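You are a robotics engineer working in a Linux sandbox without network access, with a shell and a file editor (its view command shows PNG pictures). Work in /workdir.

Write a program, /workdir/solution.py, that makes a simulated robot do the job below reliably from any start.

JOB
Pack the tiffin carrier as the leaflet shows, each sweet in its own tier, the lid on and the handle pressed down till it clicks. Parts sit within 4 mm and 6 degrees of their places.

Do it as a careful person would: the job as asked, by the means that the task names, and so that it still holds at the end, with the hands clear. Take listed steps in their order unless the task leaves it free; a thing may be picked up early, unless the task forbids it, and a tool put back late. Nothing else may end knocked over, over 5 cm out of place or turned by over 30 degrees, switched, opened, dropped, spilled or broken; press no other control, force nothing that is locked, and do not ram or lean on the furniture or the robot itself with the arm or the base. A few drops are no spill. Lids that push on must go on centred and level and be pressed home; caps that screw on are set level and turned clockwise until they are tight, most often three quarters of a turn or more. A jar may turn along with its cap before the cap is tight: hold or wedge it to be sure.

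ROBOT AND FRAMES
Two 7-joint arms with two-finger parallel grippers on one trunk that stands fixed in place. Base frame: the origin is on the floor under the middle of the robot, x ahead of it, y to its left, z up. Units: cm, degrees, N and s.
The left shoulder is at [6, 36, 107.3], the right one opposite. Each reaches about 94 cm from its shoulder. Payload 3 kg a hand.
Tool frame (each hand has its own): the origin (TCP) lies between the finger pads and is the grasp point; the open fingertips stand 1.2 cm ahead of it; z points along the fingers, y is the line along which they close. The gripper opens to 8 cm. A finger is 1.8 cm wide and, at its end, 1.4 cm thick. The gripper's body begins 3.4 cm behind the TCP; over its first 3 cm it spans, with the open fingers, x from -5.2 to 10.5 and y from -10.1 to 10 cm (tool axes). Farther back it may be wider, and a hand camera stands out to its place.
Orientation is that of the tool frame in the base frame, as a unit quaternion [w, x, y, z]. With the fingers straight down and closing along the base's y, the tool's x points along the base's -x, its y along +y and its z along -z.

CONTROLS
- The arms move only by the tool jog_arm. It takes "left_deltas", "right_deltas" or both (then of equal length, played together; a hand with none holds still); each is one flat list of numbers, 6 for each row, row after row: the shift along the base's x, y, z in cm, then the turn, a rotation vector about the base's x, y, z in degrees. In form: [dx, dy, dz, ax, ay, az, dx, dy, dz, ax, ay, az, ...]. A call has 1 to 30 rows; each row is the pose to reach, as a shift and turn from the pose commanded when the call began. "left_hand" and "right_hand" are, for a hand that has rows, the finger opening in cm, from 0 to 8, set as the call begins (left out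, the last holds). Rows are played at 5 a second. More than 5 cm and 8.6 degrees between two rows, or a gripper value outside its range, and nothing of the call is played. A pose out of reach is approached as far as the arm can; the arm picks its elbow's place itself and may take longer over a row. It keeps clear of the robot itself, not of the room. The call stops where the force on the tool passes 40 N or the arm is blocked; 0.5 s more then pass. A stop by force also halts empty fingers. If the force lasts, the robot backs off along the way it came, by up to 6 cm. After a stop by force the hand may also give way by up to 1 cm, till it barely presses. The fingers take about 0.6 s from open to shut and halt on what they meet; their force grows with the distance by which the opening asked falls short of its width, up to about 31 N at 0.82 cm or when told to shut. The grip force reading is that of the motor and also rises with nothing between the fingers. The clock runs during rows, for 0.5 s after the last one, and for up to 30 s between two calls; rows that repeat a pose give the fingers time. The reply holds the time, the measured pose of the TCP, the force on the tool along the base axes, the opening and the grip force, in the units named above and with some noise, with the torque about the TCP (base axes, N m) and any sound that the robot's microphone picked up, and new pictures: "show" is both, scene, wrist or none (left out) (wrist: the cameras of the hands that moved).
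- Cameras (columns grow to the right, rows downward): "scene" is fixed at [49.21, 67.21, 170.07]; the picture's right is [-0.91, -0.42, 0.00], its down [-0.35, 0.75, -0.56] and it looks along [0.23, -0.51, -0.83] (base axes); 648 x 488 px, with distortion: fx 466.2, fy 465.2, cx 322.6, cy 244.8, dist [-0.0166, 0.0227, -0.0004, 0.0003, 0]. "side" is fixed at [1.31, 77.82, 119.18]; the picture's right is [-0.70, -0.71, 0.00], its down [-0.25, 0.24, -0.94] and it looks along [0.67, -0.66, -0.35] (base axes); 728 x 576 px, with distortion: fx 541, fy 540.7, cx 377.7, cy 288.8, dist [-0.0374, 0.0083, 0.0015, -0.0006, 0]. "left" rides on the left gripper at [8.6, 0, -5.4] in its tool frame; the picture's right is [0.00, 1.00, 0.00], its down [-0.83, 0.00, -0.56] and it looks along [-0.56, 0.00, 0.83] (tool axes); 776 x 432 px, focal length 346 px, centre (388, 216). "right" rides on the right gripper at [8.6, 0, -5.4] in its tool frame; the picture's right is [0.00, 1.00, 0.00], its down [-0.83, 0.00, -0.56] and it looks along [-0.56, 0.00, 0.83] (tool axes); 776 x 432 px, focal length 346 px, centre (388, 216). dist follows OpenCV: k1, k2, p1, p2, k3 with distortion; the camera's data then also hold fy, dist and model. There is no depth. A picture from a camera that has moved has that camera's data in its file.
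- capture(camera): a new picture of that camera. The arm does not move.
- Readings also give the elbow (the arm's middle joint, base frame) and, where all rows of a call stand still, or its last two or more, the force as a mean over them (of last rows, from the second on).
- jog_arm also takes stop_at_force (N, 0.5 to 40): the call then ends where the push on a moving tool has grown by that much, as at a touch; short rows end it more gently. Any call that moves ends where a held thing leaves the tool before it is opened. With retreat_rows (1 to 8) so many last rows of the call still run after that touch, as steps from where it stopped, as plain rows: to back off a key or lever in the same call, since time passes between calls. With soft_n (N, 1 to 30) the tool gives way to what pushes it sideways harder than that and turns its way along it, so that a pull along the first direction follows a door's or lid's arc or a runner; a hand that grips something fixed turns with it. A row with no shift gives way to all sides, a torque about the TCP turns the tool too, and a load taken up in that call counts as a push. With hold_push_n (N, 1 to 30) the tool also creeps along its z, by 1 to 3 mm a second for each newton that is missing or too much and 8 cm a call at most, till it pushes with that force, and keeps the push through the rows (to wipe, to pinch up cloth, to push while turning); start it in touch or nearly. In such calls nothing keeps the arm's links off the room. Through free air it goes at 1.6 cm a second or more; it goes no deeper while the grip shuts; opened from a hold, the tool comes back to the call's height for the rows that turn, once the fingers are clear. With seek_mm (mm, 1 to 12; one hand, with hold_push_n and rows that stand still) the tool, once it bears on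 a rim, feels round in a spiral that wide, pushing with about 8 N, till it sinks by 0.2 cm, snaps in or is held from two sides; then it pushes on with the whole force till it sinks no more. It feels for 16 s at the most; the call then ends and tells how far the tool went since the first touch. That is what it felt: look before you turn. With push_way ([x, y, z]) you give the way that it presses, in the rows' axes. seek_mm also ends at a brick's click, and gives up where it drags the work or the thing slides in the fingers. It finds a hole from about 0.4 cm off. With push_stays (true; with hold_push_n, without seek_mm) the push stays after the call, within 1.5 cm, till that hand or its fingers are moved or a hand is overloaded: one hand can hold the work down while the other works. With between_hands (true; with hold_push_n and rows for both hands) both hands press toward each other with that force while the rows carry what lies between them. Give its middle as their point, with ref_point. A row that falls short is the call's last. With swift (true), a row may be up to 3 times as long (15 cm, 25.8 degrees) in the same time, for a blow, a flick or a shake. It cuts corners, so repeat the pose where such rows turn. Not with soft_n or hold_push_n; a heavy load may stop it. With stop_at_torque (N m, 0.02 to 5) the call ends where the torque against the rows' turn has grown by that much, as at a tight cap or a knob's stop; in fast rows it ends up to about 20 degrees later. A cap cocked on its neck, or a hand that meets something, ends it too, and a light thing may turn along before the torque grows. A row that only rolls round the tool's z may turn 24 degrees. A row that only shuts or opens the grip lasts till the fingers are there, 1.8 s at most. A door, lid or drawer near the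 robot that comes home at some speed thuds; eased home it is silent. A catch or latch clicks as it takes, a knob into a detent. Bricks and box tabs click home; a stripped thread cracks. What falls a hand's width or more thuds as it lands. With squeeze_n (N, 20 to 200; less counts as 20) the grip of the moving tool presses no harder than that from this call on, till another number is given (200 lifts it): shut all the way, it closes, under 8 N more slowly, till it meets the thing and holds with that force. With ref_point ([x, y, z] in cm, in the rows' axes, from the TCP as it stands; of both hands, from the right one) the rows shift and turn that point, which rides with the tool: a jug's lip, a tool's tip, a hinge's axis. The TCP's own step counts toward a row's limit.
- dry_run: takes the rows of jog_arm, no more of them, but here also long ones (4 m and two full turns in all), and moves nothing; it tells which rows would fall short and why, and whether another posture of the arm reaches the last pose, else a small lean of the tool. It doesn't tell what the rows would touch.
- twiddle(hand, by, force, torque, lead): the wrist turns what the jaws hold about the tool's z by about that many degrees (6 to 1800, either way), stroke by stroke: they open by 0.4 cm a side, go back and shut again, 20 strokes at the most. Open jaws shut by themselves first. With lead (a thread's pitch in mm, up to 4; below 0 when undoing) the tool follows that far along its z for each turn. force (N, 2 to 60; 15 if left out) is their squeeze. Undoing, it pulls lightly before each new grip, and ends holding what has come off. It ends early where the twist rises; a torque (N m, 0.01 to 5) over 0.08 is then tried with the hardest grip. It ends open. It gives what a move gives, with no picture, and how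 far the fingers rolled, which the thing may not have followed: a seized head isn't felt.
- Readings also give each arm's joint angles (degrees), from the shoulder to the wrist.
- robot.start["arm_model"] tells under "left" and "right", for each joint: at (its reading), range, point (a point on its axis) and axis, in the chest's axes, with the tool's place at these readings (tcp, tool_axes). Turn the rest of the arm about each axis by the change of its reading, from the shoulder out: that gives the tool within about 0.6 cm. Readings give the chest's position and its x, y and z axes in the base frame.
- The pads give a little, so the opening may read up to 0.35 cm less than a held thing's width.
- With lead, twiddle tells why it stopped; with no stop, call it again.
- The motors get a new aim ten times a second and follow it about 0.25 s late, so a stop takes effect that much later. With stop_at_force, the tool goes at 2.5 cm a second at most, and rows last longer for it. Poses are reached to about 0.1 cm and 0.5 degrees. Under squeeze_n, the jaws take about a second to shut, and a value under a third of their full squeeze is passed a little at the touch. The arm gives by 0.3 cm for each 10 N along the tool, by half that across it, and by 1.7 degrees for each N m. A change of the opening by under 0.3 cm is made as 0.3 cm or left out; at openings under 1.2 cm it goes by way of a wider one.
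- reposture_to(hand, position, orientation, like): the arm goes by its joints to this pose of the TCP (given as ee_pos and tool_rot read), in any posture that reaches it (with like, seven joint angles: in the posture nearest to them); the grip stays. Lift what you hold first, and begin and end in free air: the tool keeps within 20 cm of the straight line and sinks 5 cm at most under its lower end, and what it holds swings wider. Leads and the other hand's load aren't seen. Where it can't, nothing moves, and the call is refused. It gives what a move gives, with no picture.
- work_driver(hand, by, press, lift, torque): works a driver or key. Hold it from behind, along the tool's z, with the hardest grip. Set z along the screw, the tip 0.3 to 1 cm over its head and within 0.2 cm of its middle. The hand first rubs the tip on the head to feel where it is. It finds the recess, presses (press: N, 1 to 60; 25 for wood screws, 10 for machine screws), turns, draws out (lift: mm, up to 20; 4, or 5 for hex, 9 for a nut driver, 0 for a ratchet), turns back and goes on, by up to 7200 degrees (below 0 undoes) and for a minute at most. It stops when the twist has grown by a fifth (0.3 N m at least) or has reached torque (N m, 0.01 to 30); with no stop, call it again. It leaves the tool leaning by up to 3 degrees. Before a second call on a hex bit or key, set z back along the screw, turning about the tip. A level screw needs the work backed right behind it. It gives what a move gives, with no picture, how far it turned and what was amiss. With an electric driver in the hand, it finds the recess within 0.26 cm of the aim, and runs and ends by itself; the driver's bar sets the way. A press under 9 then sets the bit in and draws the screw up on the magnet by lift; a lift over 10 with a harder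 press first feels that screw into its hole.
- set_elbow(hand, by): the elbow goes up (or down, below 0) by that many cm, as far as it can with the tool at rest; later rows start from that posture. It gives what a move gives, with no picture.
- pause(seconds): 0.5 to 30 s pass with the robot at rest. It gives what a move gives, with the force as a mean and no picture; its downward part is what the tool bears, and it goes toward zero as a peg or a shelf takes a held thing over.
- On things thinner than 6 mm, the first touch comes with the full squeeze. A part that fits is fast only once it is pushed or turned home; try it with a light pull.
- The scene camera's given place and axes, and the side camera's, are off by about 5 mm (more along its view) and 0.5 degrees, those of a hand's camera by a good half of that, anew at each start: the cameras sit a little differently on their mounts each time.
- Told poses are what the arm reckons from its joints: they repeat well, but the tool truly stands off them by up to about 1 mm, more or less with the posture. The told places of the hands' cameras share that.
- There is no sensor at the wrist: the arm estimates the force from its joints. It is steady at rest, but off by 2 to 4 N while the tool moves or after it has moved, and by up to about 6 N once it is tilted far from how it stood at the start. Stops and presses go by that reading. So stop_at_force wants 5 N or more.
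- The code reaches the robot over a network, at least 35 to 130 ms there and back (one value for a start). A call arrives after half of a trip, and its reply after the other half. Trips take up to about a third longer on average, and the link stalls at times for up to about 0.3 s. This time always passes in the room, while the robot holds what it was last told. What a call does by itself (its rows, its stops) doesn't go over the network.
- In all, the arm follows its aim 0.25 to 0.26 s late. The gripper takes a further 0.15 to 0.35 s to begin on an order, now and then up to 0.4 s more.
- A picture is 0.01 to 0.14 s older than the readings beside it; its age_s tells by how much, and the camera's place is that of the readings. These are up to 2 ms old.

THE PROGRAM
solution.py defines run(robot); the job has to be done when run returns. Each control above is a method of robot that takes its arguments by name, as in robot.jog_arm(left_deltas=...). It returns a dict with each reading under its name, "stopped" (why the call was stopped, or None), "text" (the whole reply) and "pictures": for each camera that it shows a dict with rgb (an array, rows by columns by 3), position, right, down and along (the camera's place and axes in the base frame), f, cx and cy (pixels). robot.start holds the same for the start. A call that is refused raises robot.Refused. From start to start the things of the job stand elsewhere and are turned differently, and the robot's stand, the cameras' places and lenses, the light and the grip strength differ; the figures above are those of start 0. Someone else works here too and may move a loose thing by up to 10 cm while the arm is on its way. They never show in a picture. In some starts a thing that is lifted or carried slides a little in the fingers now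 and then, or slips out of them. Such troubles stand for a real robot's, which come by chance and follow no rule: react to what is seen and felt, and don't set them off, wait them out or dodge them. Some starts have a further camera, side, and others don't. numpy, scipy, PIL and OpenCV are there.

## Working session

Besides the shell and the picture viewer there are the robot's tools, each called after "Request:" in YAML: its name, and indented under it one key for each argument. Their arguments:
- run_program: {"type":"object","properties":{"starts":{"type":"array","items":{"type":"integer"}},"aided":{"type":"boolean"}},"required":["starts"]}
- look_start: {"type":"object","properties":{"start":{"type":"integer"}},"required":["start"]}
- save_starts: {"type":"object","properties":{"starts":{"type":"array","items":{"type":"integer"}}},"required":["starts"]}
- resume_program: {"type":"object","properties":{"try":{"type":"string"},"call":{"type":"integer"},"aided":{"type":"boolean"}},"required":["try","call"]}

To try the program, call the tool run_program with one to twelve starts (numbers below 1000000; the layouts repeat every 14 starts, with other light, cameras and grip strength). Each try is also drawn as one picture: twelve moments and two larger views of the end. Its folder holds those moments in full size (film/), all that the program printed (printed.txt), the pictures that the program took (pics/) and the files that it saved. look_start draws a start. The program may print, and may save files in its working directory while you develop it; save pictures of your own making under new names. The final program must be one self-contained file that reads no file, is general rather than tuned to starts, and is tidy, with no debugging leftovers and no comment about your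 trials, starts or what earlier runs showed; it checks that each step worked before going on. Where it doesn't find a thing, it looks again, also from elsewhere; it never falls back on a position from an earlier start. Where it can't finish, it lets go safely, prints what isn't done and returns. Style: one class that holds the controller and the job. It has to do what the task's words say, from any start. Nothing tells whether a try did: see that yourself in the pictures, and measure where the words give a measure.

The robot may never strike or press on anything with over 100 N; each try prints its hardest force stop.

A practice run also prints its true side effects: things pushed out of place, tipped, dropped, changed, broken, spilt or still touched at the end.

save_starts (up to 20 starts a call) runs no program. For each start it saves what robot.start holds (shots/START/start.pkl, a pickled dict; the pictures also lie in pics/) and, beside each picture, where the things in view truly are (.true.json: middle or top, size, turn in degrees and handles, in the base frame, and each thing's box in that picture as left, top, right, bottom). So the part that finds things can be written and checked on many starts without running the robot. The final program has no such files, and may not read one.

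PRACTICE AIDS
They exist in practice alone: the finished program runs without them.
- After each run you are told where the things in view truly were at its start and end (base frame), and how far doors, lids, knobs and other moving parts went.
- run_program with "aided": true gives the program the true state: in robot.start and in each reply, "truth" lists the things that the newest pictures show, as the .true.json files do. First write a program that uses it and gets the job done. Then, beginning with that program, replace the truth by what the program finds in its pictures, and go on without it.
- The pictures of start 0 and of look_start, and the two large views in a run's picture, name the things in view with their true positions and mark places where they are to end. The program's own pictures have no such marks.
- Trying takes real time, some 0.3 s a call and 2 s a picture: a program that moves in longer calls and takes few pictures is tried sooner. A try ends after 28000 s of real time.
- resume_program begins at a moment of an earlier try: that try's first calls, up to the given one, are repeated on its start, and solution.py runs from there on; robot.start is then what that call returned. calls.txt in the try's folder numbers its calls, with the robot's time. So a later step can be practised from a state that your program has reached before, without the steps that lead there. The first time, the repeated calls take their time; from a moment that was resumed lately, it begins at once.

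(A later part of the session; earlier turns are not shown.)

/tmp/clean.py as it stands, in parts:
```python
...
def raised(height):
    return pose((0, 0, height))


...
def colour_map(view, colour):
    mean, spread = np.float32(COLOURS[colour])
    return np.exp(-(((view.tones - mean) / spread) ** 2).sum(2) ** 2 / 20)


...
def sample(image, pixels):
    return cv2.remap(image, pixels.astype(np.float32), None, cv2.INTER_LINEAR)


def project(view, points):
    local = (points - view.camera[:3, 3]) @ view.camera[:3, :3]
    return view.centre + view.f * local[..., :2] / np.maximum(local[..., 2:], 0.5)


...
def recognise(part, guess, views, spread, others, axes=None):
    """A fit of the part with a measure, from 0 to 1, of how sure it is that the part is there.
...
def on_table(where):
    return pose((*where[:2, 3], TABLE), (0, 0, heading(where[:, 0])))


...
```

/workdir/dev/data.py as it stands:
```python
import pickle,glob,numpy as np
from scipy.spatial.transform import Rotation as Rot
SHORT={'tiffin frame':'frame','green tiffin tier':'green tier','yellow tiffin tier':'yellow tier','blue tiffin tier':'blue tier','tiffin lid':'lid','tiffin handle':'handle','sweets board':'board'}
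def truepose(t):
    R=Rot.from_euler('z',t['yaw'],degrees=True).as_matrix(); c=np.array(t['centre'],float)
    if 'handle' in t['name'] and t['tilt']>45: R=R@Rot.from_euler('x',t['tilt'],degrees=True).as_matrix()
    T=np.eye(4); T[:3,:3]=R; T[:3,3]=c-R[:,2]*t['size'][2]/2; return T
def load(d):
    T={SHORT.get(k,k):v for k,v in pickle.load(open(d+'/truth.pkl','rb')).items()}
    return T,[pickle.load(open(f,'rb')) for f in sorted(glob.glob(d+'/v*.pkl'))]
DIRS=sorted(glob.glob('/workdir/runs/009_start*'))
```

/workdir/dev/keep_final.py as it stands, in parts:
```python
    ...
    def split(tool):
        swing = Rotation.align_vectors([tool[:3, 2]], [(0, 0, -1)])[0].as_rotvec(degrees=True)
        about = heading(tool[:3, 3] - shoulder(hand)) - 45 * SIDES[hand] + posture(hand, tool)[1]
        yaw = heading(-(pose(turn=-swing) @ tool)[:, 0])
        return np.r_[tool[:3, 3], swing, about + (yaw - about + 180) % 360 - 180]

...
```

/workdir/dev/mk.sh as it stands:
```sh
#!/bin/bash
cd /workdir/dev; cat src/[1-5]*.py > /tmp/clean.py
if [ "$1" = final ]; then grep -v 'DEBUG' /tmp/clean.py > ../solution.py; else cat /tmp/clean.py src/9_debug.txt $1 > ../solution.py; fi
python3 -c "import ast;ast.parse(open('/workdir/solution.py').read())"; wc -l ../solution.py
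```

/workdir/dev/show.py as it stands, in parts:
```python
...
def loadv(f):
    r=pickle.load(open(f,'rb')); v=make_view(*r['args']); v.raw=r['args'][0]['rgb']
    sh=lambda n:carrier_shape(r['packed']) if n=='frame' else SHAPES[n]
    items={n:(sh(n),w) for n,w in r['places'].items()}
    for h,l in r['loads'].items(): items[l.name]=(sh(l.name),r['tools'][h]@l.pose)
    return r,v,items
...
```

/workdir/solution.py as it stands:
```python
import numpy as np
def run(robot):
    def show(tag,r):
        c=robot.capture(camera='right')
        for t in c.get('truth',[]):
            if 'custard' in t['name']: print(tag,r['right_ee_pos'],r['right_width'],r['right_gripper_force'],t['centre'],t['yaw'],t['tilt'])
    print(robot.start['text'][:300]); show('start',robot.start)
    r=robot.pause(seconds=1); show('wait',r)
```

```bash
cd /workdir; ls runs/043_start82/pics | tail -8; python - <<'E'
from PIL import Image
import glob
f=sorted(glob.glob('runs/043_start82/pics/*right.png'))
print(f[-3:])
ims=[Image.open(x).convert('RGB') for x in [f[-2],'runs/039_start82/pics/269_right.png']]
W,H=ims[0].size
m=Image.new('RGB',(2*W,H))
for i,im in enumerate(ims): m.paste(im,(i*W,0))
m.save('/tmp/m.png')
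E
diff <(head -234 runs/039_start82/calls.txt) <(head -234 runs/043_start82/calls.txt) | head -8; tail -5 runs/043_start82/calls.txt
```

```text
271_right.json
271_right.png
273_right.json
273_right.png
['runs/043_start82/pics/271_right.png', 'runs/043_start82/pics/273_right.png']
234c234
< 234 352.6 s jog_arm
---
> 234 352.4 s jog_arm
233 351.4 s pause
234 352.4 s jog_arm
235 352.5 s capture
236 354.2 s pause
237 354.3 s capture
```

View /tmp/m.png

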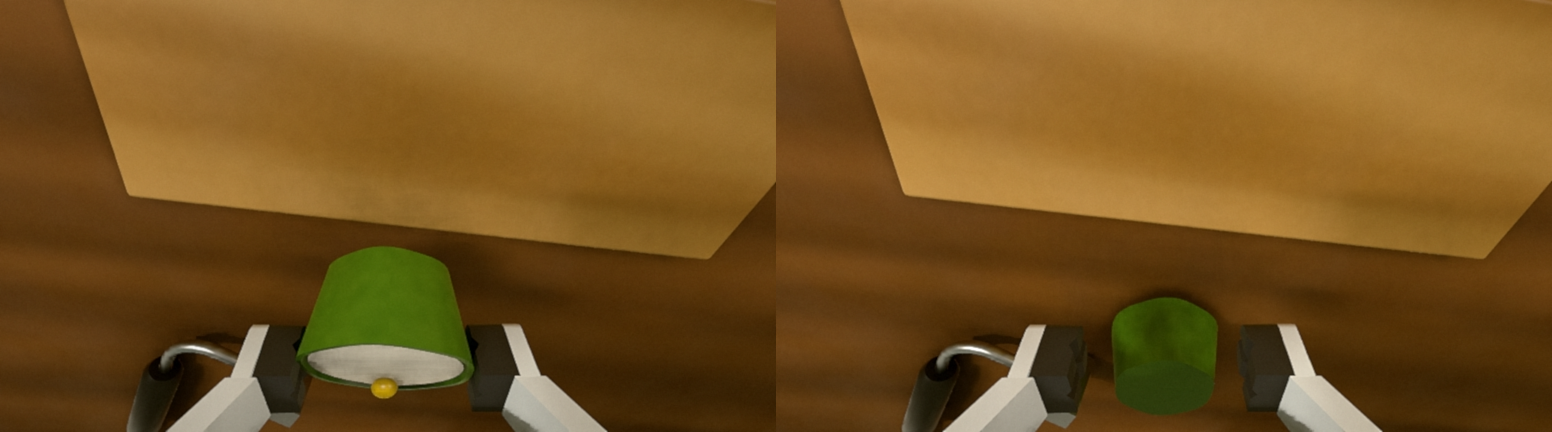

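Request:
resume_program:
  try: "039_start82"
  call: 239
  aided: true

```text
start 82: the program ran to its end; ended at 359 s after 3 calls; force stops 0; side effects: none; picture: runs/044_start82/film.png
truly, at the start (base frame, cm): tiffin frame middle [65.0, 27.8, 80.7], turned -30.0 degrees; green tiffin tier middle [91.7, 30.4, 74.6], turned -87.0 degrees; palm cake middle [68.6, -33.7, 73.6], turned -34.0 degrees; yellow tiffin tier middle [63.3, 5.8, 74.6], turned -85.0 degrees; cotton cake middle [78.5, 13.0, 73.6], turned -46.0 degrees; blue tiffin tier middle [88.3, -8.4, 74.6], turned -24.0 degrees; coconut custard middle [70.5, -16.6, 74.2], turned -49.0 degrees; tiffin lid middle [76.6, 52.1, 73.8], turned -150.0 degrees; tiffin handle middle [84.0, -25.5, 73.3], turned -22.0 degrees; sweets board middle [65.4, -14.9, 72.4], turned -90.0 degrees
truly, at the end (base frame, cm): tiffin frame middle [65.0, 27.8, 80.7], turned -29.0 degrees; green tiffin tier middle [65.0, 27.8, 74.9], turned 151.0 degrees; yellow tiffin tier middle [65.0, 27.8, 79.7], turned -29.0 degrees; blue tiffin tier middle [65.0, 27.7, 84.5], turned -29.0 degrees; coconut custard middle [71.1, -16.8, 74.1], turned -47.0 degrees; tiffin lid middle [76.6, 52.1, 73.8], turned -150.0 degrees; tiffin handle middle [84.0, -25.5, 73.3], turned -22.0 degrees; sweets board middle [65.4, -14.9, 72.4], turned -90.0 degrees
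time_s: 357.1
left_ee_pos: [43.97, 44.1, 107.97]
left_tool_rot: [0.001, 0.0, 1.0, -0.002]
left_contact_force: [-1.5, 1.5, -0.1]
left_mean force: [-1.56, 1.52, -0.01]
left_moment: [0.04, -0.14, 0.01]
left_width: 8.0
left_gripper_force: 0.1
left_joint angles: [-8.7, -28.6, -3.2, 145.9, -1.5, 62.6, -10
start [70.87, -16.6, 77.72] 5.25 0.0 [71.1, -16.8, 74.1] -47.0 15
wait [70.86, -16.6, 77.72] 5.25 0.1 [71.1, -16.8, 74.1] -47.0 15
```

View /workdir/runs/039_start88/film.png

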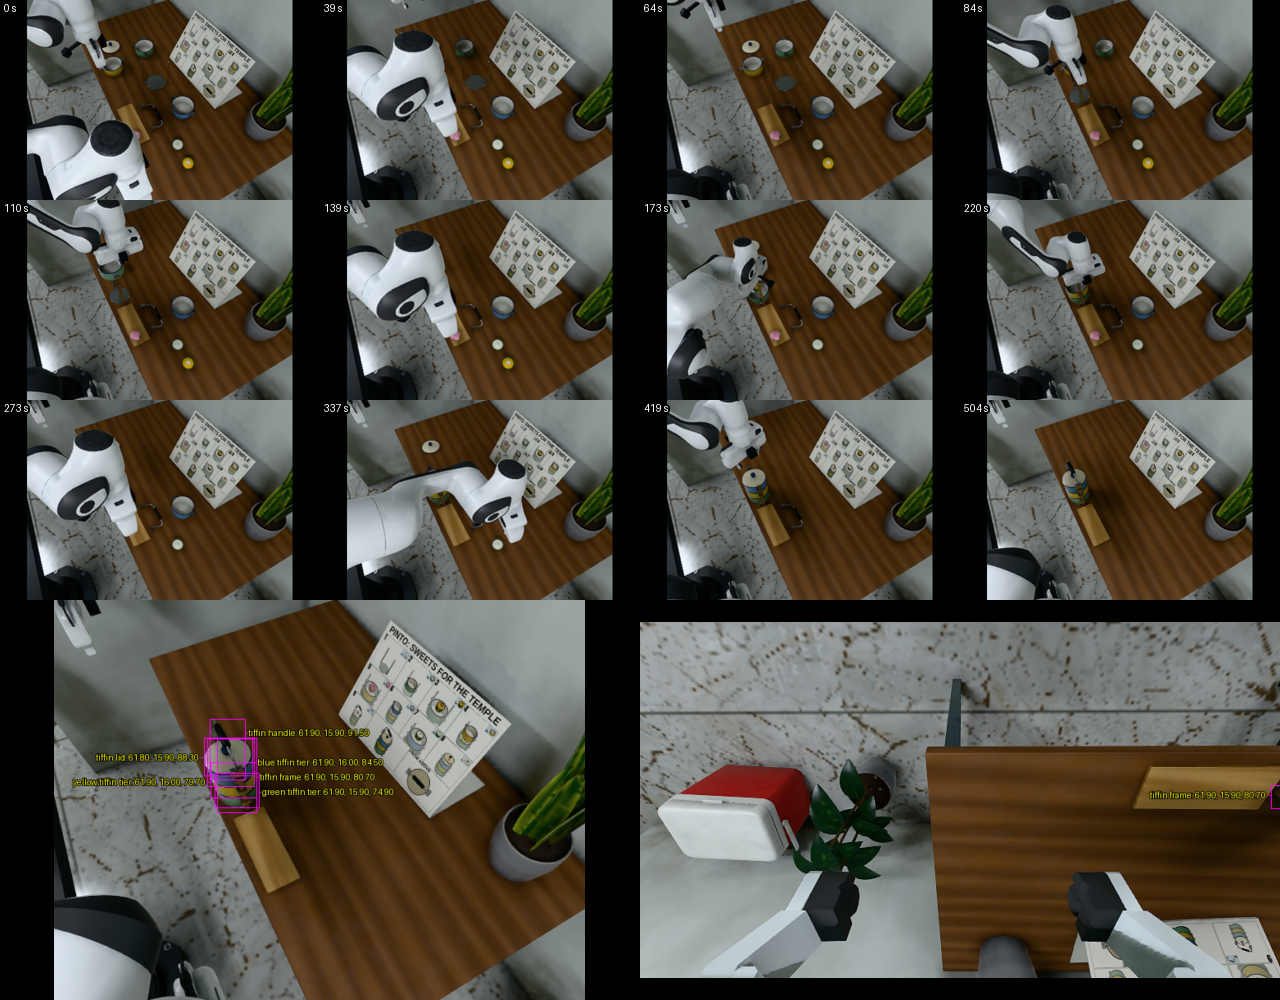

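```bash
cd /workdir; cp dev/keep_final.py solution.py; ls -d runs/0{20,24,25,37}_start* | wc -l; grep -h "SEAT.*\(cake\|custard\)" runs/0{20,24,25,37}_start*/log.txt | head -4; python - <<'E'
import re,glob,numpy as np
d={}
for f in sorted(glob.glob('/workdir/runs/0[23][0457]_start*/log.txt')):
    for l in open(f):
        m=re.match(r'\s+SEAT c\d+ (palm cake|cotton cake|coconut custard) \[(.*?)\].*true \[(.*?)\]',l)
        if m:
            a=np.array(m[2].split(),float)[:2]; t=np.array(m[3].split(),float)[:2]
            if np.hypot(*t)<0.8: d.setdefault(m[1],[]).append(np.r_[a,t])
for k,v in d.items():
    v=np.array(v); e=v[:,:2]-v[:,2:]
    print(k,len(v),'meas rms',np.sqrt((v[:,:2]**2).mean()).round(3),'true rms',np.sqrt((v[:,2:]**2).mean()).round(3),'err rms',np.sqrt((e**2).mean()).round(3),'max',np.sort(np.hypot(*e.T))[-4:].round(2),'n>0.2',(np.hypot(*v[:,:2].T)>0.2).sum())
E
ls runs/039_start88/pics | grep png | tr '\n' ' ' | cut -c1-1200
```

```text
42
  SEAT c102 palm cake [-0.15 -0.   -0.  ] 0.0 err[-0.19 -0.03 -0.03] yaw0.0 tilt0.0/0 true [-0.1 -0.1  1. ]
  SEAT c172 cotton cake [-0.07  0.07  0.  ] 0.0 err[-0.17 -0.18  0.07] yaw0.0 tilt0.0/0 true [-0.1  0.2  5.7]
  SEAT c239 coconut custard [-0.18  0.05  0.01] 0.0 err[-0.14  0.03  0.08] yaw0.0 tilt0.0/0 true [-0.3 -0.1 10.5]
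  SEAT c113 palm cake [-0.4   0.32 -0.  ] 0.0 err[-0.23 -0.   -0.03] yaw0.0 tilt0.0/0 true [-0.4  0.2  1. ]
palm cake 48 meas rms 0.117 true rms 0.141 err rms 0.058 max [0.13 0.13 0.13 0.14] n>0.2 8
cotton cake 52 meas rms 0.124 true rms 0.142 err rms 0.089 max [0.22 0.24 0.24 0.26] n>0.2 13
coconut custard 43 meas rms 0.086 true rms 0.107 err rms 0.062 max [0.13 0.14 0.16 0.19] n>0.2 4
000_left.png 000_right.png 000_scene.png 000_side.png 002_left.png 004_right.png 007_right.png 009_left.png 013_left.png 017_right.png 020_right.png 022_left.png 026_left.png 029_left.png 033_left.png 035_right.png 039_left.png 042_left.png 049_left.png 058_left.png 060_right.png 065_left.png 068_left.png 074_left.png 079_left.png 085_left.png 098_left.png 100_left.png 102_right.png 107_right.png 109_right.png 120_right.png 128_right.png 132_right.png 142_right.png 145_right.png 147_left.png 151_left.png 153_left.png 159_left.png 163_left.png 170_left.png 180_left.png 183_left.png 185_right.png 190_right.png 192_right.png 202_right.png 205_right.png 208_right.png 218_right.png 220_right.png 222_left.png 227_right.png 229_right.png 238_right.png 240_left.png 244_right.png 246_right.png 252_right.png 256_right.png 262_right.png 272_right.png 274_right.png 276_left.png 281_right.png 283_right.png 293_right.png 301_right.png 310_right.png 321_right.png 323_right.png 325_left.png 329_left.png 331_left.png 337_left.png 341_left.png 348_left.png 358_left.png 361_left.png 363_right.png 367_right.png 369_right.png 374_right.png 378_right.png 382_right.png 394_left.png 400_left.png 409_left.
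```

```bash
cd /workdir; python - <<'E'
from PIL import Image
ims=[Image.open(f'runs/039_start88/pics/{n}.png').convert('RGB') for n in ['246_right','252_right','262_right','272_right']]
m=Image.new('RGB',(1400,380))
for i,im in enumerate(ims): m.paste(im.crop((213,52,563,432)),(i*350,0))
m.save('/tmp/m.png')
E
```

```text
(no output)
```

View /tmp/m.png

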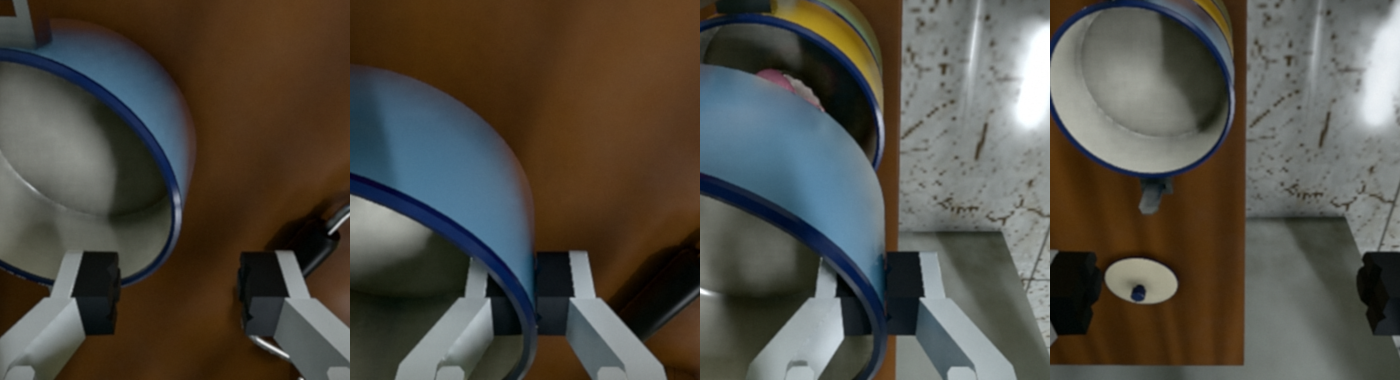

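```bash
cd /workdir; python - <<'E'
from PIL import Image
ims=[Image.open(f'runs/039_start88/pics/{n}.png').convert('RGB') for n in ['192_right','202_right','208_right','218_right']]
m=Image.new('RGB',(1400,432))
for i,im in enumerate(ims): m.paste(im.crop((213,0,563,432)),(i*350,0))
m.save('/tmp/m.png')
E
cat dev/show.py; sed -n 1,30p dev/vtest.py
```

```text
from vtest import *
def loadv(f):
    r=pickle.load(open(f,'rb')); v=make_view(*r['args']); v.raw=r['args'][0]['rgb']
    sh=lambda n:carrier_shape(r['packed']) if n=='frame' else SHAPES[n]
    items={n:(sh(n),w) for n,w in r['places'].items()}
    for h,l in r['loads'].items(): items[l.name]=(sh(l.name),r['tools'][h]@l.pose)
    return r,v,items
if __name__=='__main__':
    ims=[]
    for a in sys.argv[2:]:
        f=glob.glob('/workdir/runs/%s*/v%03d.pkl'%(sys.argv[1],int(a)))[0]; r,v,items=loadv(f)
        ims.append(cv2.putText(draw(v,list(items.values()),1 if len(sys.argv)>4 else 2,False).copy(),a,(4,16),0,.6,(255,255,0),2))
    tile(ims,'/tmp/m.png',1560)
import sys; sys.path.insert(0,'/workdir/dev')
import glob,time
exec(''.join(open(f).read() for f in sorted(glob.glob('/workdir/dev/src/[1-4]*.py'))))
from data import load,truepose,DIRS,pickle
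from meas import tile
G,state=pickle.load(open('/workdir/dev/state.pkl','rb'))
def mk(r,fix=np.eye(4),h=None,w=None):
    h=h or r['hand']; v=make_view(r['pictures'][h],h,w if w is not None else {'narrow':2,'far':5}.get(r.get('tag'),8),fix); v.raw=r['pictures'][h]['rgb']; return v
def draw(v,items,sc=2,crop=True,others=()):
    im=cv2.resize(v.raw,None,fx=sc,fy=sc,interpolation=cv2.INTER_CUBIC); U=[]
    for k,(s,T) in enumerate(items):
        o=items[:k]+items[k+1:]+list(others); P,uv,n=outline(v,s,T,o); U.append(uv); m=match_edges(v,s,T,o,2)
        for p,hh in zip(uv,m.hits if m else []): cv2.circle(im,tuple(np.round((p+.5)*sc-.5).astype(int)),1,(0,255,0) if hh else (255,0,0),-1)
    if crop and len(U[0]):
        lo=np.maximum(U[0].min(0)-8,0)*sc; hi=(U[0].max(0)+8)*sc; im=im[int(lo[1]):int(hi[1]),int(lo[0]):int(hi[0])]
    return im
```

View /tmp/m.png

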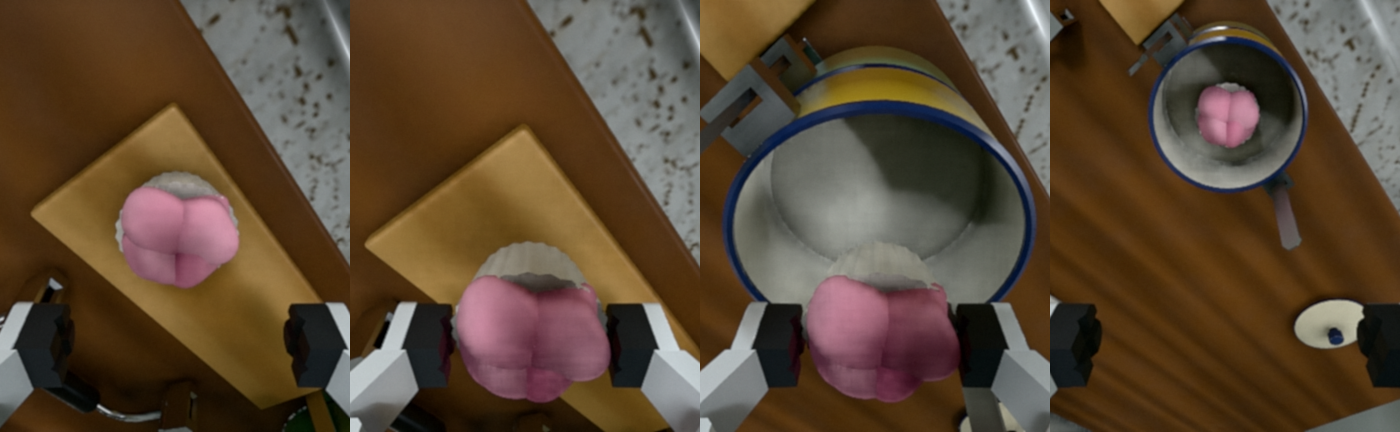

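```bash
cd /workdir/dev; cat > t16.py <<'E'
from show import *
import re
rows=[]
for f in sorted(glob.glob('/workdir/runs/0[123][0457]_start*/log.txt')):
    for l in open(f):
        m=re.match(r'\s+SEAT c(\d+) cotton cake \[(.*?)\].*true \[(.*?)\]',l)
        if not m: continue
        p=f[:-7]+'v%03d.pkl'%int(m[1])
        try: r,v,items=loadv(p)
        except Exception as e: continue
        t=np.array(m[3].split(),float)[:2]; a=np.array(m[2].split(),float)[:2]
        if norm(t)>1: continue
        oth=[x for n,x in items.items() if n!='frame']
        fr=on_table(recognise(items['frame'][0],items['frame'][1],[v],(0.5,0.5,0.02,0.05,0.05,3),oth).pose)
        seat=fr@raised(SEATS['cotton cake']); out=[]
        for h in (2.2,2.45,2.7):
            g=np.stack(np.meshgrid(np.arange(-3.2,3.21,.05),np.arange(-3.2,3.21,.05),[h],indexing='ij'),-1)[:,:,0]
            g=g+seat[:3,3]+[*a,0]
            px=project(v,g); w=sample(colour_map(v,'pink'),px)
            tn=sample(v.tones,px); w2=np.clip((tn[...,1]-0.12)/0.12,0,1)*(tn[...,2]<0.25)
            for ww in (w,w2):
                ww=ww*(norm(g[...,:2]-seat[:2,3]-a,axis=2)<3.2)
                out.append((g*ww[...,None]).sum((0,1))[:2]/ww.sum()-seat[:2,3])
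        cam=v.camera; R=np.array([cam[:2,0]/norm(cam[:2,0]),cam[:2,1]/norm(cam[:2,1])])
        yaw=np.radians(r['truth']['cotton cake']['yaw']); Q=np.array([[np.cos(yaw),np.sin(yaw)],[-np.sin(yaw),np.cos(yaw)]])
        rows.append([np.r_[R@(x-t),Q@(x-t)] for x in [a]+out]+[np.r_[ww.sum()*.0025,0,0,0]])
rows=np.array(rows); np.set_printoptions(precision=3,suppress=True); print(len(rows))
for k,n in enumerate(['fit','2.2','2.2b','2.45','2.45b','2.7','2.7b']): print(n,'mean',rows[:,k].mean(0),'sd',rows[:,k].std(0),'max',np.sort(norm(rows[:,k,:2],axis=1))[-3:])
print(np.sort(rows[:,-1,0])[[0,1,2,-3,-2,-1]])
E
OMP_NUM_THREADS=1 python t16.py
```

```text
52
fit mean [-0.025  0.016 -0.074 -0.023] sd [0.092 0.08  0.07  0.071] max [0.237 0.244 0.26 ]
2.2 mean [-0.026  0.098 -0.074 -0.019] sd [0.088 0.079 0.089 0.103] max [0.235 0.258 0.367]
2.2b mean [-0.017  0.098 -0.073 -0.024] sd [0.086 0.078 0.086 0.1  ] max [0.248 0.25  0.268]
2.45 mean [-0.025  0.012 -0.065 -0.011] sd [0.088 0.079 0.073 0.072] max [0.214 0.248 0.304]
2.45b mean [-0.017  0.012 -0.063 -0.016] sd [0.086 0.078 0.066 0.072] max [0.201 0.22  0.235]
2.7 mean [-0.025 -0.074 -0.056 -0.004] sd [0.088 0.079 0.1   0.083] max [0.257 0.287 0.292]
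2.7b mean [-0.017 -0.074 -0.054 -0.009] sd [0.085 0.078 0.093 0.087] max [0.23  0.262 0.324]
[17.174 17.198 17.205 18.916 18.982 19.044]
```

```bash
cd /workdir/dev
./mk.sh; cat chk.py; du -sh /workdir/runs; df -h /workdir | tail -1
```

```text
1481 ../solution.py
import sys,glob,re,pickle,numpy as np
for d in sorted(glob.glob('/workdir/runs/%s_*'%sys.argv[1]),key=lambda d:int(d.split('start')[1])):
    L=open(d+'/log.txt').read().split('\n'); print('==',d[14:],open(d+'/printed.txt').read().strip().split('\n')[-1],'picks',sum(l.startswith('PICK') for l in L),'centrings',sum('SEAT' in l for l in L)-9)
    for l in L:
        if l.startswith('TROUBLE') or 'TRUE-MOVE' in l and len(sys.argv)>2 or 'snap' in l or 'Error' in l or 'thud' in l: print('   ',l[:150])
        m=re.search(r'w 4.5 (\S+) (\S+)',l)
        if m and float(m[2])>7: print('    hard',l[:12],m[1],m[2])
8.9G	/workdir/runs
/dev/vda        252G   11G   71G  13% /
```

Request:
run_program:
  starts: [94,95,96,97,98,99,100,101,102,103,104,105]
  aided: true

```text
start 94: the program ran to its end; ended at 517 s after 377 calls; force stops 0; side effects: none; picture: runs/045_start94/film.png
truly, at the start (base frame, cm): tiffin frame middle [66.1, 7.8, 80.7], turned -154.0 degrees; green tiffin tier middle [85.9, 32.8, 74.6], turned -133.0 degrees; palm cake middle [67.2, -24.3, 74.4], turned -167.0 degrees; yellow tiffin tier middle [64.5, 30.7, 74.6], turned 106.0 degrees; cotton cake middle [80.6, 18.9, 73.6], turned -113.0 degrees; blue tiffin tier middle [86.2, -8.6, 74.6], turned 135.0 degrees; coconut custard middle [76.2, -26.5, 73.6], turned -65.0 degrees; tiffin lid middle [66.4, 51.5, 73.8], turned -4.0 degrees; tiffin handle middle [91.0, -28.6, 73.3], turned -147.0 degrees; sweets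 board middle [64.2, -14.9, 72.4], turned -87.0 degrees
truly, at the end (base frame, cm): tiffin frame middle [64.1, 13.9, 80.7], turned -90.0 degrees; green tiffin tier middle [64.2, 13.9, 74.9], turned 90.0 degrees; palm cake middle [64.1, 13.9, 74.5], turned -165.0 degrees; yellow tiffin tier middle [64.1, 13.9, 79.7], turned 90.0 degrees; cotton cake middle [64.3, 13.8, 79.3], turned -7.0 degrees; blue tiffin tier middle [64.1, 13.9, 84.5], turned 91.0 degrees; coconut custard middle [64.1, 14.0, 84.1], turned -154.0 degrees; tiffin lid middle [64.1, 13.9, 88.3], turned -34.0 degrees; tiffin handle middle [64.1, 13.9, 91.5], turned -89.0 degrees
The carrier is packed and its handle has clicked.
MB 273 t 516.8 calls 377 packed 9

start 95: the program ran to its end; ended at 514 s after 364 calls; force stops 0; side effects: none; picture: runs/045_start95/film.png
truly, at the start (base frame, cm): tiffin frame middle [75.6, 15.6, 80.7], turned -82.0 degrees; green tiffin tier middle [90.4, 23.9, 74.6], turned -93.0 degrees; palm cake middle [61.1, 2.8, 74.1], turned -87.0 degrees; yellow tiffin tier middle [67.6, 33.6, 74.6], turned 13.0 degrees; cotton cake middle [63.7, 18.6, 73.6], turned -6.0 degrees; blue tiffin tier middle [78.7, -9.1, 74.6], turned 177.0 degrees; coconut custard middle [77.0, 1.6, 73.6], turned 81.0 degrees; tiffin lid middle [77.7, 52.9, 73.8], turned -75.0 degrees; tiffin handle middle [76.9, -27.9, 73.3], turned 116.0 degrees; sweets board middle [64.5, -10.0, 72.4], turned -90.0 degrees
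truly, at the end (base frame, cm): tiffin frame middle [66.0, 66.0, 80.7], turned -91.0 degrees; green tiffin tier middle [66.0, 66.0, 74.9], turned -91.0 degrees; palm cake middle [66.0, 66.0, 74.5], turned 64.0 degrees; yellow tiffin tier middle [66.0, 66.0, 79.7], turned -91.0 degrees; cotton cake middle [66.0, 65.9, 79.3], turned 9.0 degrees; blue tiffin tier middle [66.0, 65.9, 84.5], turned 90.0 degrees; coconut custard middle [66.0, 65.9, 84.1], turned 62.0 degrees; tiffin lid middle [65.9, 65.9, 88.3], turned -88.0 degrees; tiffin handle middle [66.0, 66.0, 91.5], turned -91.0 degrees
Trouble: the frame slipped out of the fingers.
The carrier is packed and its handle has clicked.
MB 276 t 514.4 calls 364 packed 9

start 96: the program ran to its end; ended at 590 s after 419 calls; force stops 0; side effects: none; picture: runs/045_start96/film.png
truly, at the start (base frame, cm): tiffin frame middle [65.0, 27.8, 80.7], turned -30.0 degrees; green tiffin tier middle [91.7, 30.4, 74.6], turned -87.0 degrees; palm cake middle [68.6, -33.7, 73.6], turned -34.0 degrees; yellow tiffin tier middle [63.3, 5.8, 74.6], turned -85.0 degrees; cotton cake middle [78.5, 13.0, 73.6], turned -46.0 degrees; blue tiffin tier middle [88.3, -8.4, 74.6], turned -24.0 degrees; coconut custard middle [70.5, -16.6, 74.2], turned -49.0 degrees; tiffin lid middle [76.6, 52.1, 73.8], turned -150.0 degrees; tiffin handle middle [84.0, -25.5, 73.3], turned -22.0 degrees; sweets board middle [65.4, -14.9, 72.4], turned -90.0 degrees
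truly, at the end (base frame, cm): tiffin frame middle [64.9, 27.7, 80.7], turned -29.0 degrees; green tiffin tier middle [64.9, 27.7, 74.9], turned 151.0 degrees; palm cake middle [65.0, 27.8, 74.5], turned -51.0 degrees; yellow tiffin tier middle [64.9, 27.7, 79.7], turned -29.0 degrees; cotton cake middle [65.1, 27.6, 79.3], turned -16.0 degrees; blue tiffin tier middle [64.9, 27.7, 84.5], turned -29.0 degrees; coconut custard middle [65.0, 27.6, 84.1], turned -30.0 degrees; tiffin lid middle [64.7, 27.7, 88.3], turned -165.0 degrees; tiffin handle middle [64.9, 27.7, 91.5], turned -30.0 degrees
The carrier is packed and its handle has clicked.
MB 276 t 589.5 calls 419 packed 9

start 97: the program ran to its end; ended at 497 s after 356 calls; force stops 0; side effects: none; picture: runs/045_start97/film.png
truly, at the start (base frame, cm): tiffin frame middle [78.6, 12.2, 80.7], turned 47.0 degrees; green tiffin tier middle [82.8, 31.8, 74.6], turned -144.0 degrees; palm cake middle [58.3, -25.1, 74.0], turned 174.0 degrees; yellow tiffin tier middle [64.1, 32.8, 74.6], turned -112.0 degrees; cotton cake middle [64.4, 0.7, 73.6], turned 74.0 degrees; blue tiffin tier middle [77.7, -11.4, 74.6], turned -108.0 degrees; coconut custard middle [62.3, 11.5, 73.6], turned -7.0 degrees; tiffin lid middle [83.5, 54.7, 73.8], turned -96.0 degrees; tiffin handle middle [91.1, -30.9, 73.3], turned 140.0 degrees; sweets board middle [64.5, -15.0, 72.4], turned -90.0 degrees
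truly, at the end (base frame, cm): tiffin frame middle [78.6, 12.1, 80.7], turned 47.0 degrees; green tiffin tier middle [78.6, 12.1, 74.9], turned -133.0 degrees; palm cake middle [78.6, 12.0, 74.5], turned -143.0 degrees; yellow tiffin tier middle [78.6, 12.0, 79.7], turned -133.0 degrees; cotton cake middle [78.5, 11.9, 79.3], turned 92.0 degrees; blue tiffin tier middle [78.6, 12.1, 84.5], turned -133.0 degrees; coconut custard middle [78.6, 12.0, 84.1], turned -7.0 degrees; tiffin lid middle [78.6, 12.1, 88.3], turned -154.0 degrees; tiffin handle middle [78.6, 12.1, 91.5], turned -133.0 degrees
The carrier is packed and its handle has clicked.
MB 270 t 497.3 calls 356 packed 9

start 98: the program ran to its end; ended at 461 s after 348 calls; force stops 0; side effects: none; picture: runs/045_start98/film.png
truly, at the start (base frame, cm): tiffin frame middle [76.3, 3.9, 80.7], turned -92.0 degrees; green tiffin tier middle [88.2, 30.6, 74.6], turned -96.0 degrees; palm cake middle [61.5, -35.6, 73.6], turned 131.0 degrees; yellow tiffin tier middle [69.9, 22.8, 74.6], turned -180.0 degrees; cotton cake middle [61.1, -12.4, 74.4], turned 113.0 degrees; blue tiffin tier middle [81.3, -14.1, 74.6], turned -152.0 degrees; coconut custard middle [60.8, -21.0, 74.4], turned 173.0 degrees; tiffin lid middle [72.7, 51.1, 73.8], turned -52.0 degrees; tiffin handle middle [81.3, -33.6, 73.3], turned -150.0 degrees; sweets board middle [63.6, -18.4, 72.4], turned -104.0 degrees
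truly, at the end (base frame, cm): tiffin frame middle [71.0, 3.0, 80.7], turned -90.0 degrees; green tiffin tier middle [71.1, 3.0, 74.9], turned 90.0 degrees; palm cake middle [71.1, 3.0, 74.5], turned 161.0 degrees; yellow tiffin tier middle [71.1, 2.9, 79.7], turned -91.0 degrees; cotton cake middle [71.1, 3.0, 79.3], turned 97.0 degrees; blue tiffin tier middle [71.1, 2.9, 84.5], turned -90.0 degrees; coconut custard middle [71.1, 2.8, 84.1], turned 114.0 degrees; tiffin lid middle [71.0, 3.0, 88.3], turned -82.0 degrees; tiffin handle middle [71.0, 3.0, 91.5], turned -91.0 degrees
The carrier is packed and its handle has clicked.
MB 281 t 461.0 calls 348 packed 9

start 99: the program ran to its end; ended at 497 s after 389 calls; force stops 0; side effects: none; picture: runs/045_start99/film.png
truly, at the start (base frame, cm): tiffin frame middle [71.6, 10.5, 80.7], turned 84.0 degrees; green tiffin tier middle [84.0, 28.2, 74.6], turned -108.0 degrees; palm cake middle [62.9, -25.4, 74.1], turned 52.0 degrees; yellow tiffin tier middle [64.8, 41.8, 74.6], turned -78.0 degrees; cotton cake middle [61.8, -14.0, 74.4], turned 171.0 degrees; blue tiffin tier middle [85.4, -3.4, 74.6], turned -86.0 degrees; coconut custard middle [66.4, 25.8, 73.6], turned 72.0 degrees; tiffin lid middle [82.1, 48.7, 73.8], turned 146.0 degrees; tiffin handle middle [78.5, -21.3, 73.3], turned 161.0 degrees; sweets board middle [62.4, -12.6, 72.4], turned -84.0 degrees
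truly, at the end (base frame, cm): tiffin frame middle [67.9, 7.9, 80.7], turned 89.0 degrees; green tiffin tier middle [67.9, 7.9, 74.9], turned 89.0 degrees; palm cake middle [67.9, 7.8, 74.5], turned 83.0 degrees; yellow tiffin tier middle [67.9, 7.9, 79.7], turned -90.0 degrees; cotton cake middle [67.7, 7.9, 79.3], turned 172.0 degrees; blue tiffin tier middle [67.9, 7.8, 84.5], turned -91.0 degrees; coconut custard middle [67.9, 7.8, 84.1], turned 145.0 degrees; tiffin lid middle [67.9, 7.8, 88.3], turned 116.0 degrees; tiffin handle middle [67.9, 7.9, 91.5], turned -90.0 degrees
Trouble: the green tier slipped out of the fingers.
The carrier is packed and its handle has clicked.
MB 273 t 496.6 calls 389 packed 9

start 100: the program ran to its end; ended at 471 s after 346 calls; force stops 0; side effects: none; picture: runs/045_start100/film.png
truly, at the start (base frame, cm): tiffin frame middle [82.5, 24.8, 80.7], turned 26.0 degrees; green tiffin tier middle [81.2, 59.3, 74.6], turned 71.0 degrees; palm cake middle [71.2, -18.1, 73.6], turned 16.0 degrees; yellow tiffin tier middle [71.4, 41.3, 74.6], turned 168.0 degrees; cotton cake middle [65.0, 20.9, 74.4], turned -179.0 degrees; blue tiffin tier middle [83.7, 5.9, 74.6], turned -31.0 degrees; coconut custard middle [58.9, -1.8, 73.6], turned -68.0 degrees; tiffin lid middle [63.7, 63.3, 73.8], turned -72.0 degrees; tiffin handle middle [90.3, -14.6, 73.3], turned 140.0 degrees; sweets board middle [65.9, 10.1, 72.4], turned -76.0 degrees
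truly, at the end (base frame, cm): tiffin frame middle [82.6, 24.9, 80.7], turned 24.0 degrees; green tiffin tier middle [82.6, 24.9, 74.9], turned 24.0 degrees; palm cake middle [82.6, 24.9, 74.5], turned 70.0 degrees; yellow tiffin tier middle [82.7, 24.9, 79.7], turned -156.0 degrees; cotton cake middle [82.6, 24.9, 79.3], turned -169.0 degrees; blue tiffin tier middle [82.7, 24.9, 84.5], turned 24.0 degrees; coconut custard middle [82.7, 24.9, 84.1], turned -74.0 degrees; tiffin lid middle [82.7, 25.0, 88.3], turned -108.0 degrees; tiffin handle middle [82.6, 24.9, 91.5], turned 25.0 degrees
The carrier is packed and its handle has clicked.
MB 273 t 470.6 calls 346 packed 9

start 101: the program ran to its end; ended at 551 s after 385 calls; force stops 0; side effects: none; picture: runs/045_start101/film.png
truly, at the start (base frame, cm): tiffin frame middle [80.9, 12.3, 80.7], turned -84.0 degrees; green tiffin tier middle [84.9, 32.8, 74.6], turned -174.0 degrees; palm cake middle [66.0, -19.3, 74.1], turned 74.0 degrees; yellow tiffin tier middle [65.6, 31.6, 74.6], turned -24.0 degrees; cotton cake middle [66.6, 16.9, 73.6], turned -112.0 degrees; blue tiffin tier middle [82.0, -8.0, 74.6], turned -23.0 degrees; coconut custard middle [58.8, 18.6, 73.6], turned 89.0 degrees; tiffin lid middle [86.5, 56.3, 73.8], turned 140.0 degrees; tiffin handle middle [79.7, -23.0, 73.3], turned 170.0 degrees; sweets board middle [64.6, -6.8, 72.4], turned -85.0 degrees
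truly, at the end (base frame, cm): tiffin frame middle [75.0, 7.8, 80.7], turned -90.0 degrees; green tiffin tier middle [75.0, 7.8, 74.9], turned -90.0 degrees; palm cake middle [75.1, 7.8, 74.5], turned 52.0 degrees; yellow tiffin tier middle [75.1, 7.8, 79.7], turned -90.0 degrees; cotton cake middle [75.1, 7.7, 79.3], turned -142.0 degrees; blue tiffin tier middle [74.9, 7.7, 84.5], turned -91.0 degrees; coconut custard middle [75.1, 7.7, 84.1], turned 166.0 degrees; tiffin lid middle [74.9, 7.7, 88.3], turned 80.0 degrees; tiffin handle middle [75.0, 7.8, 91.5], turned -91.0 degrees
The carrier is packed and its handle has clicked.
MB 280 t 551.1 calls 385 packed 9

start 102: the program ran to its end; ended at 483 s after 341 calls; force stops 0; side effects: none; picture: runs/045_start102/film.png
truly, at the start (base frame, cm): tiffin frame middle [83.0, 14.7, 80.7], turned 151.0 degrees; green tiffin tier middle [87.6, 38.8, 74.6], turned 74.0 degrees; palm cake middle [74.7, -31.9, 73.6], turned 152.0 degrees; yellow tiffin tier middle [65.8, 34.5, 74.6], turned 4.0 degrees; cotton cake middle [59.9, -9.9, 74.4], turned 47.0 degrees; blue tiffin tier middle [86.7, -7.3, 74.6], turned 105.0 degrees; coconut custard middle [74.9, -22.6, 73.6], turned 96.0 degrees; tiffin lid middle [70.8, 52.0, 73.8], turned -179.0 degrees; tiffin handle middle [71.8, -3.6, 73.3], turned 87.0 degrees; sweets board middle [61.5, -2.7, 72.4], turned -91.0 degrees
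truly, at the end (base frame, cm): tiffin frame middle [62.2, 16.1, 80.7], turned -91.0 degrees; green tiffin tier middle [62.2, 16.2, 74.9], turned -91.0 degrees; palm cake middle [62.1, 16.2, 74.5], turned -179.0 degrees; yellow tiffin tier middle [62.2, 16.2, 79.7], turned -92.0 degrees; cotton cake middle [62.2, 16.3, 79.3], turned 107.0 degrees; blue tiffin tier middle [62.2, 16.2, 84.5], turned 89.0 degrees; coconut custard middle [62.2, 16.2, 84.1], turned 6.0 degrees; tiffin lid middle [62.2, 16.2, 88.3], turned 150.0 degrees; tiffin handle middle [62.2, 16.1, 91.5], turned -92.0 degrees
The carrier is packed and its handle has clicked.
MB 277 t 483.0 calls 341 packed 9

start 103: the program ran to its end; ended at 592 s after 412 calls; force stops 0; side effects: none; picture: runs/045_start103/film.png
truly, at the start (base frame, cm): tiffin frame middle [81.7, 13.3, 80.7], turned 107.0 degrees; green tiffin tier middle [82.9, 34.5, 74.6], turned 5.0 degrees; palm cake middle [67.9, 6.7, 73.6], turned 141.0 degrees; yellow tiffin tier middle [64.1, 23.4, 74.6], turned -36.0 degrees; cotton cake middle [57.7, -11.5, 73.6], turned -47.0 degrees; blue tiffin tier middle [79.2, -12.7, 74.6], turned -88.0 degrees; coconut custard middle [60.8, -22.6, 74.1], turned 69.0 degrees; tiffin lid middle [90.7, 50.8, 73.8], turned 180.0 degrees; tiffin handle middle [79.6, -30.0, 73.3], turned -148.0 degrees; sweets board middle [64.5, -10.0, 72.4], turned -90.0 degrees
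truly, at the end (base frame, cm): tiffin frame middle [66.9, 59.9, 80.7], turned 90.0 degrees; green tiffin tier middle [66.8, 59.9, 74.9], turned 90.0 degrees; palm cake middle [66.9, 59.9, 74.5], turned -129.0 degrees; yellow tiffin tier middle [66.9, 59.8, 79.7], turned -90.0 degrees; cotton cake middle [67.1, 59.7, 79.3], turned -6.0 degrees; blue tiffin tier middle [66.9, 59.9, 84.5], turned -91.0 degrees; coconut custard middle [67.0, 59.8, 84.1], turned 22.0 degrees; tiffin lid middle [66.9, 59.9, 88.3], turned -75.0 degrees; tiffin handle middle [66.9, 59.9, 91.5], turned -91.0 degrees
Trouble: the carrier isn't where it was.
The carrier is packed and its handle has clicked.
MB 270 t 592.3 calls 412 packed 9

start 104: the program ran to its end; ended at 522 s after 377 calls; force stops 0; side effects: none; picture: runs/045_start104/film.png
truly, at the start (base frame, cm): tiffin frame middle [82.7, 10.3, 80.7], turned 100.0 degrees; green tiffin tier middle [85.9, 29.7, 74.6], turned 10.0 degrees; palm cake middle [65.7, -15.0, 74.4], turned 54.0 degrees; yellow tiffin tier middle [63.2, 28.7, 74.6], turned -121.0 degrees; cotton cake middle [62.8, 12.6, 73.6], turned 58.0 degrees; blue tiffin tier middle [79.8, -13.1, 74.6], turned -164.0 degrees; coconut custard middle [66.1, 3.9, 73.6], turned -127.0 degrees; tiffin lid middle [73.9, 48.9, 73.8], turned -48.0 degrees; tiffin handle middle [81.7, -33.7, 73.3], turned 8.0 degrees; sweets board middle [65.3, -16.1, 72.4], turned -90.0 degrees
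truly, at the end (base frame, cm): tiffin frame middle [70.1, 63.8, 80.7], turned 90.0 degrees; green tiffin tier middle [70.1, 63.8, 74.9], turned 90.0 degrees; palm cake middle [70.0, 63.9, 74.5], turned 127.0 degrees; yellow tiffin tier middle [70.1, 63.7, 79.7], turned -90.0 degrees; cotton cake middle [70.2, 63.8, 79.3], turned 117.0 degrees; blue tiffin tier middle [70.1, 63.7, 84.5], turned -89.0 degrees; coconut custard middle [70.1, 63.8, 84.1], turned -81.0 degrees; tiffin lid middle [70.1, 63.7, 88.3], turned -153.0 degrees; tiffin handle middle [70.1, 63.8, 91.5], turned -90.0 degrees
Trouble: the coconut custard doesn't go down all the way.
The carrier is packed and its handle has clicked.
MB 273 t 521.6 calls 377 packed 9

start 105: the program ran to its end; ended at 217 s after 89 calls; force stops 0; side effects: none; picture: runs/045_start105/film.png
truly, at the start (base frame, cm): tiffin frame middle [83.4, 18.8, 80.7], turned -110.0 degrees; green tiffin tier middle [85.2, 37.1, 74.6], turned 20.0 degrees; palm cake middle [63.1, 5.2, 73.6], turned -22.0 degrees; yellow tiffin tier middle [66.2, 29.1, 74.6], turned -68.0 degrees; cotton cake middle [71.6, 13.2, 73.6], turned 92.0 degrees; blue tiffin tier middle [87.0, -2.4, 74.6], turned -89.0 degrees; coconut custard middle [65.2, -10.0, 74.4], turned -42.0 degrees; tiffin lid middle [70.0, 55.9, 73.8], turned 119.0 degrees; tiffin handle middle [90.1, -20.8, 73.3], turned 1.0 degrees; sweets board middle [68.7, -12.4, 72.4], turned -79.0 degrees
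truly, at the end (base frame, cm): tiffin frame middle [93.4, 18.3, 80.7], turned -110.0 degrees; green tiffin tier middle [85.2, 37.1, 74.6], turned 20.0 degrees; palm cake middle [63.1, 5.2, 73.6], turned -22.0 degrees; yellow tiffin tier middle [66.2, 29.1, 74.6], turned -68.0 degrees; cotton cake middle [71.6, 13.2, 73.6], turned 92.0 degrees; blue tiffin tier middle [87.0, -2.4, 74.6], turned -89.0 degrees; coconut custard middle [65.2, -10.0, 74.4], turned -42.0 degrees; tiffin lid middle [70.0, 55.9, 73.8], turned 119.0 degrees; tiffin handle middle [90.1, -20.8, 73.3], turned 1.0 degrees
Trouble: the frame isn't where it was.
Trouble: the frame isn't where it was.
Trouble: the frame isn't where it was.
Trouble: the frame isn't where it was.
Trouble: the frame isn't where it was.
Trouble: the frame isn't where it was.
Trouble: the frame isn't where it was.
Trouble: the frame isn't where it was.
Trouble: the frame isn't where it was.
Trouble: the frame isn't where it was.
Not packed: green tier, palm cake, yellow tier, cotton cake, blue tier, coconut custard, lid, handle.
MB 273 t 216.5 calls 89 packed 1
```

```bash
cd /workdir; cut -c1-190 runs/045_start105/log.txt | head -24; echo ----; grep -n -B7 -A3 "TROUBLE" runs/045_start103/log.txt | cut -c1-190; echo ----; grep -n -B10 -A2 "TROUBLE" runs/045_start104/log.txt | cut -c1-190
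```

```text
  obs c18 frame err[-0.14 -0.04  0.05] yaw-0.2 tilt0.0/0 MOVED ['coconut custard 1.0'] 
PICK c18 frame left cost 1.7 lean 0 yaw -90 slant 0 from [83.26 18.76 72.  ] to [72. 71. 72.]
  obs c21 frame err[-0.03 -0.16  0.05] yaw-0.7 tilt0.0/0  
  obs c23 frame err[-0.65 -0.06 -0.05] yaw0.5 tilt0.0/0 MOVED ['frame 5.4'] 
TROUBLE c23 the frame isn't where it was
  obs c28 frame err[-0.4   0.05  0.05] yaw1.1 tilt0.0/0 MOVED ['frame 4.3'] 
PICK c28 frame left cost 3.7 lean -40 yaw -90 slant 0 from [93.   18.35 72.  ] to [72. 71. 72.]
  obs c31 frame UNSEEN  
TROUBLE c31 the frame isn't where it was
PICK c35 frame left cost 3.7 lean -40 yaw -90 slant 0 from [93.22 18.29 72.  ] to [72. 71. 72.]
  obs c38 frame UNSEEN  
TROUBLE c38 the frame isn't where it was
PICK c42 frame left cost 3.8 lean -40 yaw -90 slant 0 from [93.28 18.24 72.  ] to [72. 71. 72.]
  obs c45 frame UNSEEN  
TROUBLE c45 the frame isn't where it was
PICK c49 frame left cost 3.7 lean -40 yaw -90 slant 0 from [93.26 18.25 72.  ] to [72. 71. 72.]
  obs c52 frame UNSEEN  
TROUBLE c52 the frame isn't where it was
PICK c56 frame left cost 3.7 lean -40 yaw -90 slant 0 from [93.16 18.26 72.  ] to [72. 71. 72.]
  obs c59 frame UNSEEN  
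TROUBLE c59 the frame isn't where it was
PICK c63 frame left cost 3.7 lean -40 yaw -90 slant 0 from [93.25 18.28 72.  ] to [72. 71. 72.]
  obs c66 frame UNSEEN  
TROUBLE c66 the frame isn't where it was
----
151-   c302 t433 l [90.55, 50.89, 75.2] F [-0.4, 1.7, 1.1] w None 4.5 0.0  
152-   c303 t435 l [90.58, 50.88, 75.23] F [0.7, 1.7, -0.7] w 0.0 2.11 36.4  
153-  load c305 lid sup 0.92/0.92 n49 d [ 0.06 -0.01 -0.12] [0.5 0.8 0.3] err[-0.07 -0.06 -0.01] yaw0.0 tilt0.5/0
154-  conveyed c305-307 8s
155-  load c309 lid sup 0.85/0.85 n48 d [-0.03  0.02  0.05] [-0.2 -0.2 -0.1] err[ 0.01  0.02 -0.07] yaw0.0 tilt0.8/1
156-  obs c309 frame UNSEEN  
157-  obs c311 frame UNSEEN  
158:TROUBLE c311 the carrier isn't where it was
159-  conveyed c313-315 6s
160-   c316 t458 l [71.12, 36.0, 75.21] F [0.8, -0.5, 0.5] w None 2.11 36.8 stopped in row 7 (left hand): the force on th 
161-  lowered [ 0.13  0.   -0.07]
----
113-  load c224 coconut custard sup 0.65/0.65 n51 d [-0.   -0.    0.01] [-0.1 -0.1 -0. ] err[ 0.03  0.13 -0.04] yaw0.0 tilt0.3/0
114-   forces c227 4.62 [1.6, 2.7, 1.7]
115-  conveyed c227-229 11s
116-  load c231 coconut custard sup 0.57/0.57 n51 d [ 0.   -0.    0.06] [-0.1  0.1 -0. ] err[ 0.02  0.12 -0.1 ] yaw0.0 tilt0.4/0
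117-   forces c234 4.62 [1.9, 2.5, 1.6]
118-  obs c231 frame err[0.03 0.11 0.05] yaw0.5 tilt0.0/0  
119-  load c238 coconut custard sup 0.73/0.73 n51 d [ 0.   -0.    0.02] [-0.1 -0.1 -0. ] err[-0.    0.06 -0.13] yaw0.0 tilt0.3/0
120-  obs c238 frame err[0.06 0.09 0.05] yaw0.6 tilt0.0/0  
121-   c241 t338 l [70.16, 63.88, 89.27] F [0.2, -1.7, 1.0] w None 4.62 1.6 stopped in row 4 (left hand): the held thing  
122-  lowered [ 0.   -0.01  3.99]
123:TROUBLE c241 the coconut custard doesn't go down all the way
124-  conveyed c243-245 6s
125-   c246 t349 l [70.95, 32.97, 74.75] F [0.8, -1.3, -0.4] w None 4.62 1.8  
```

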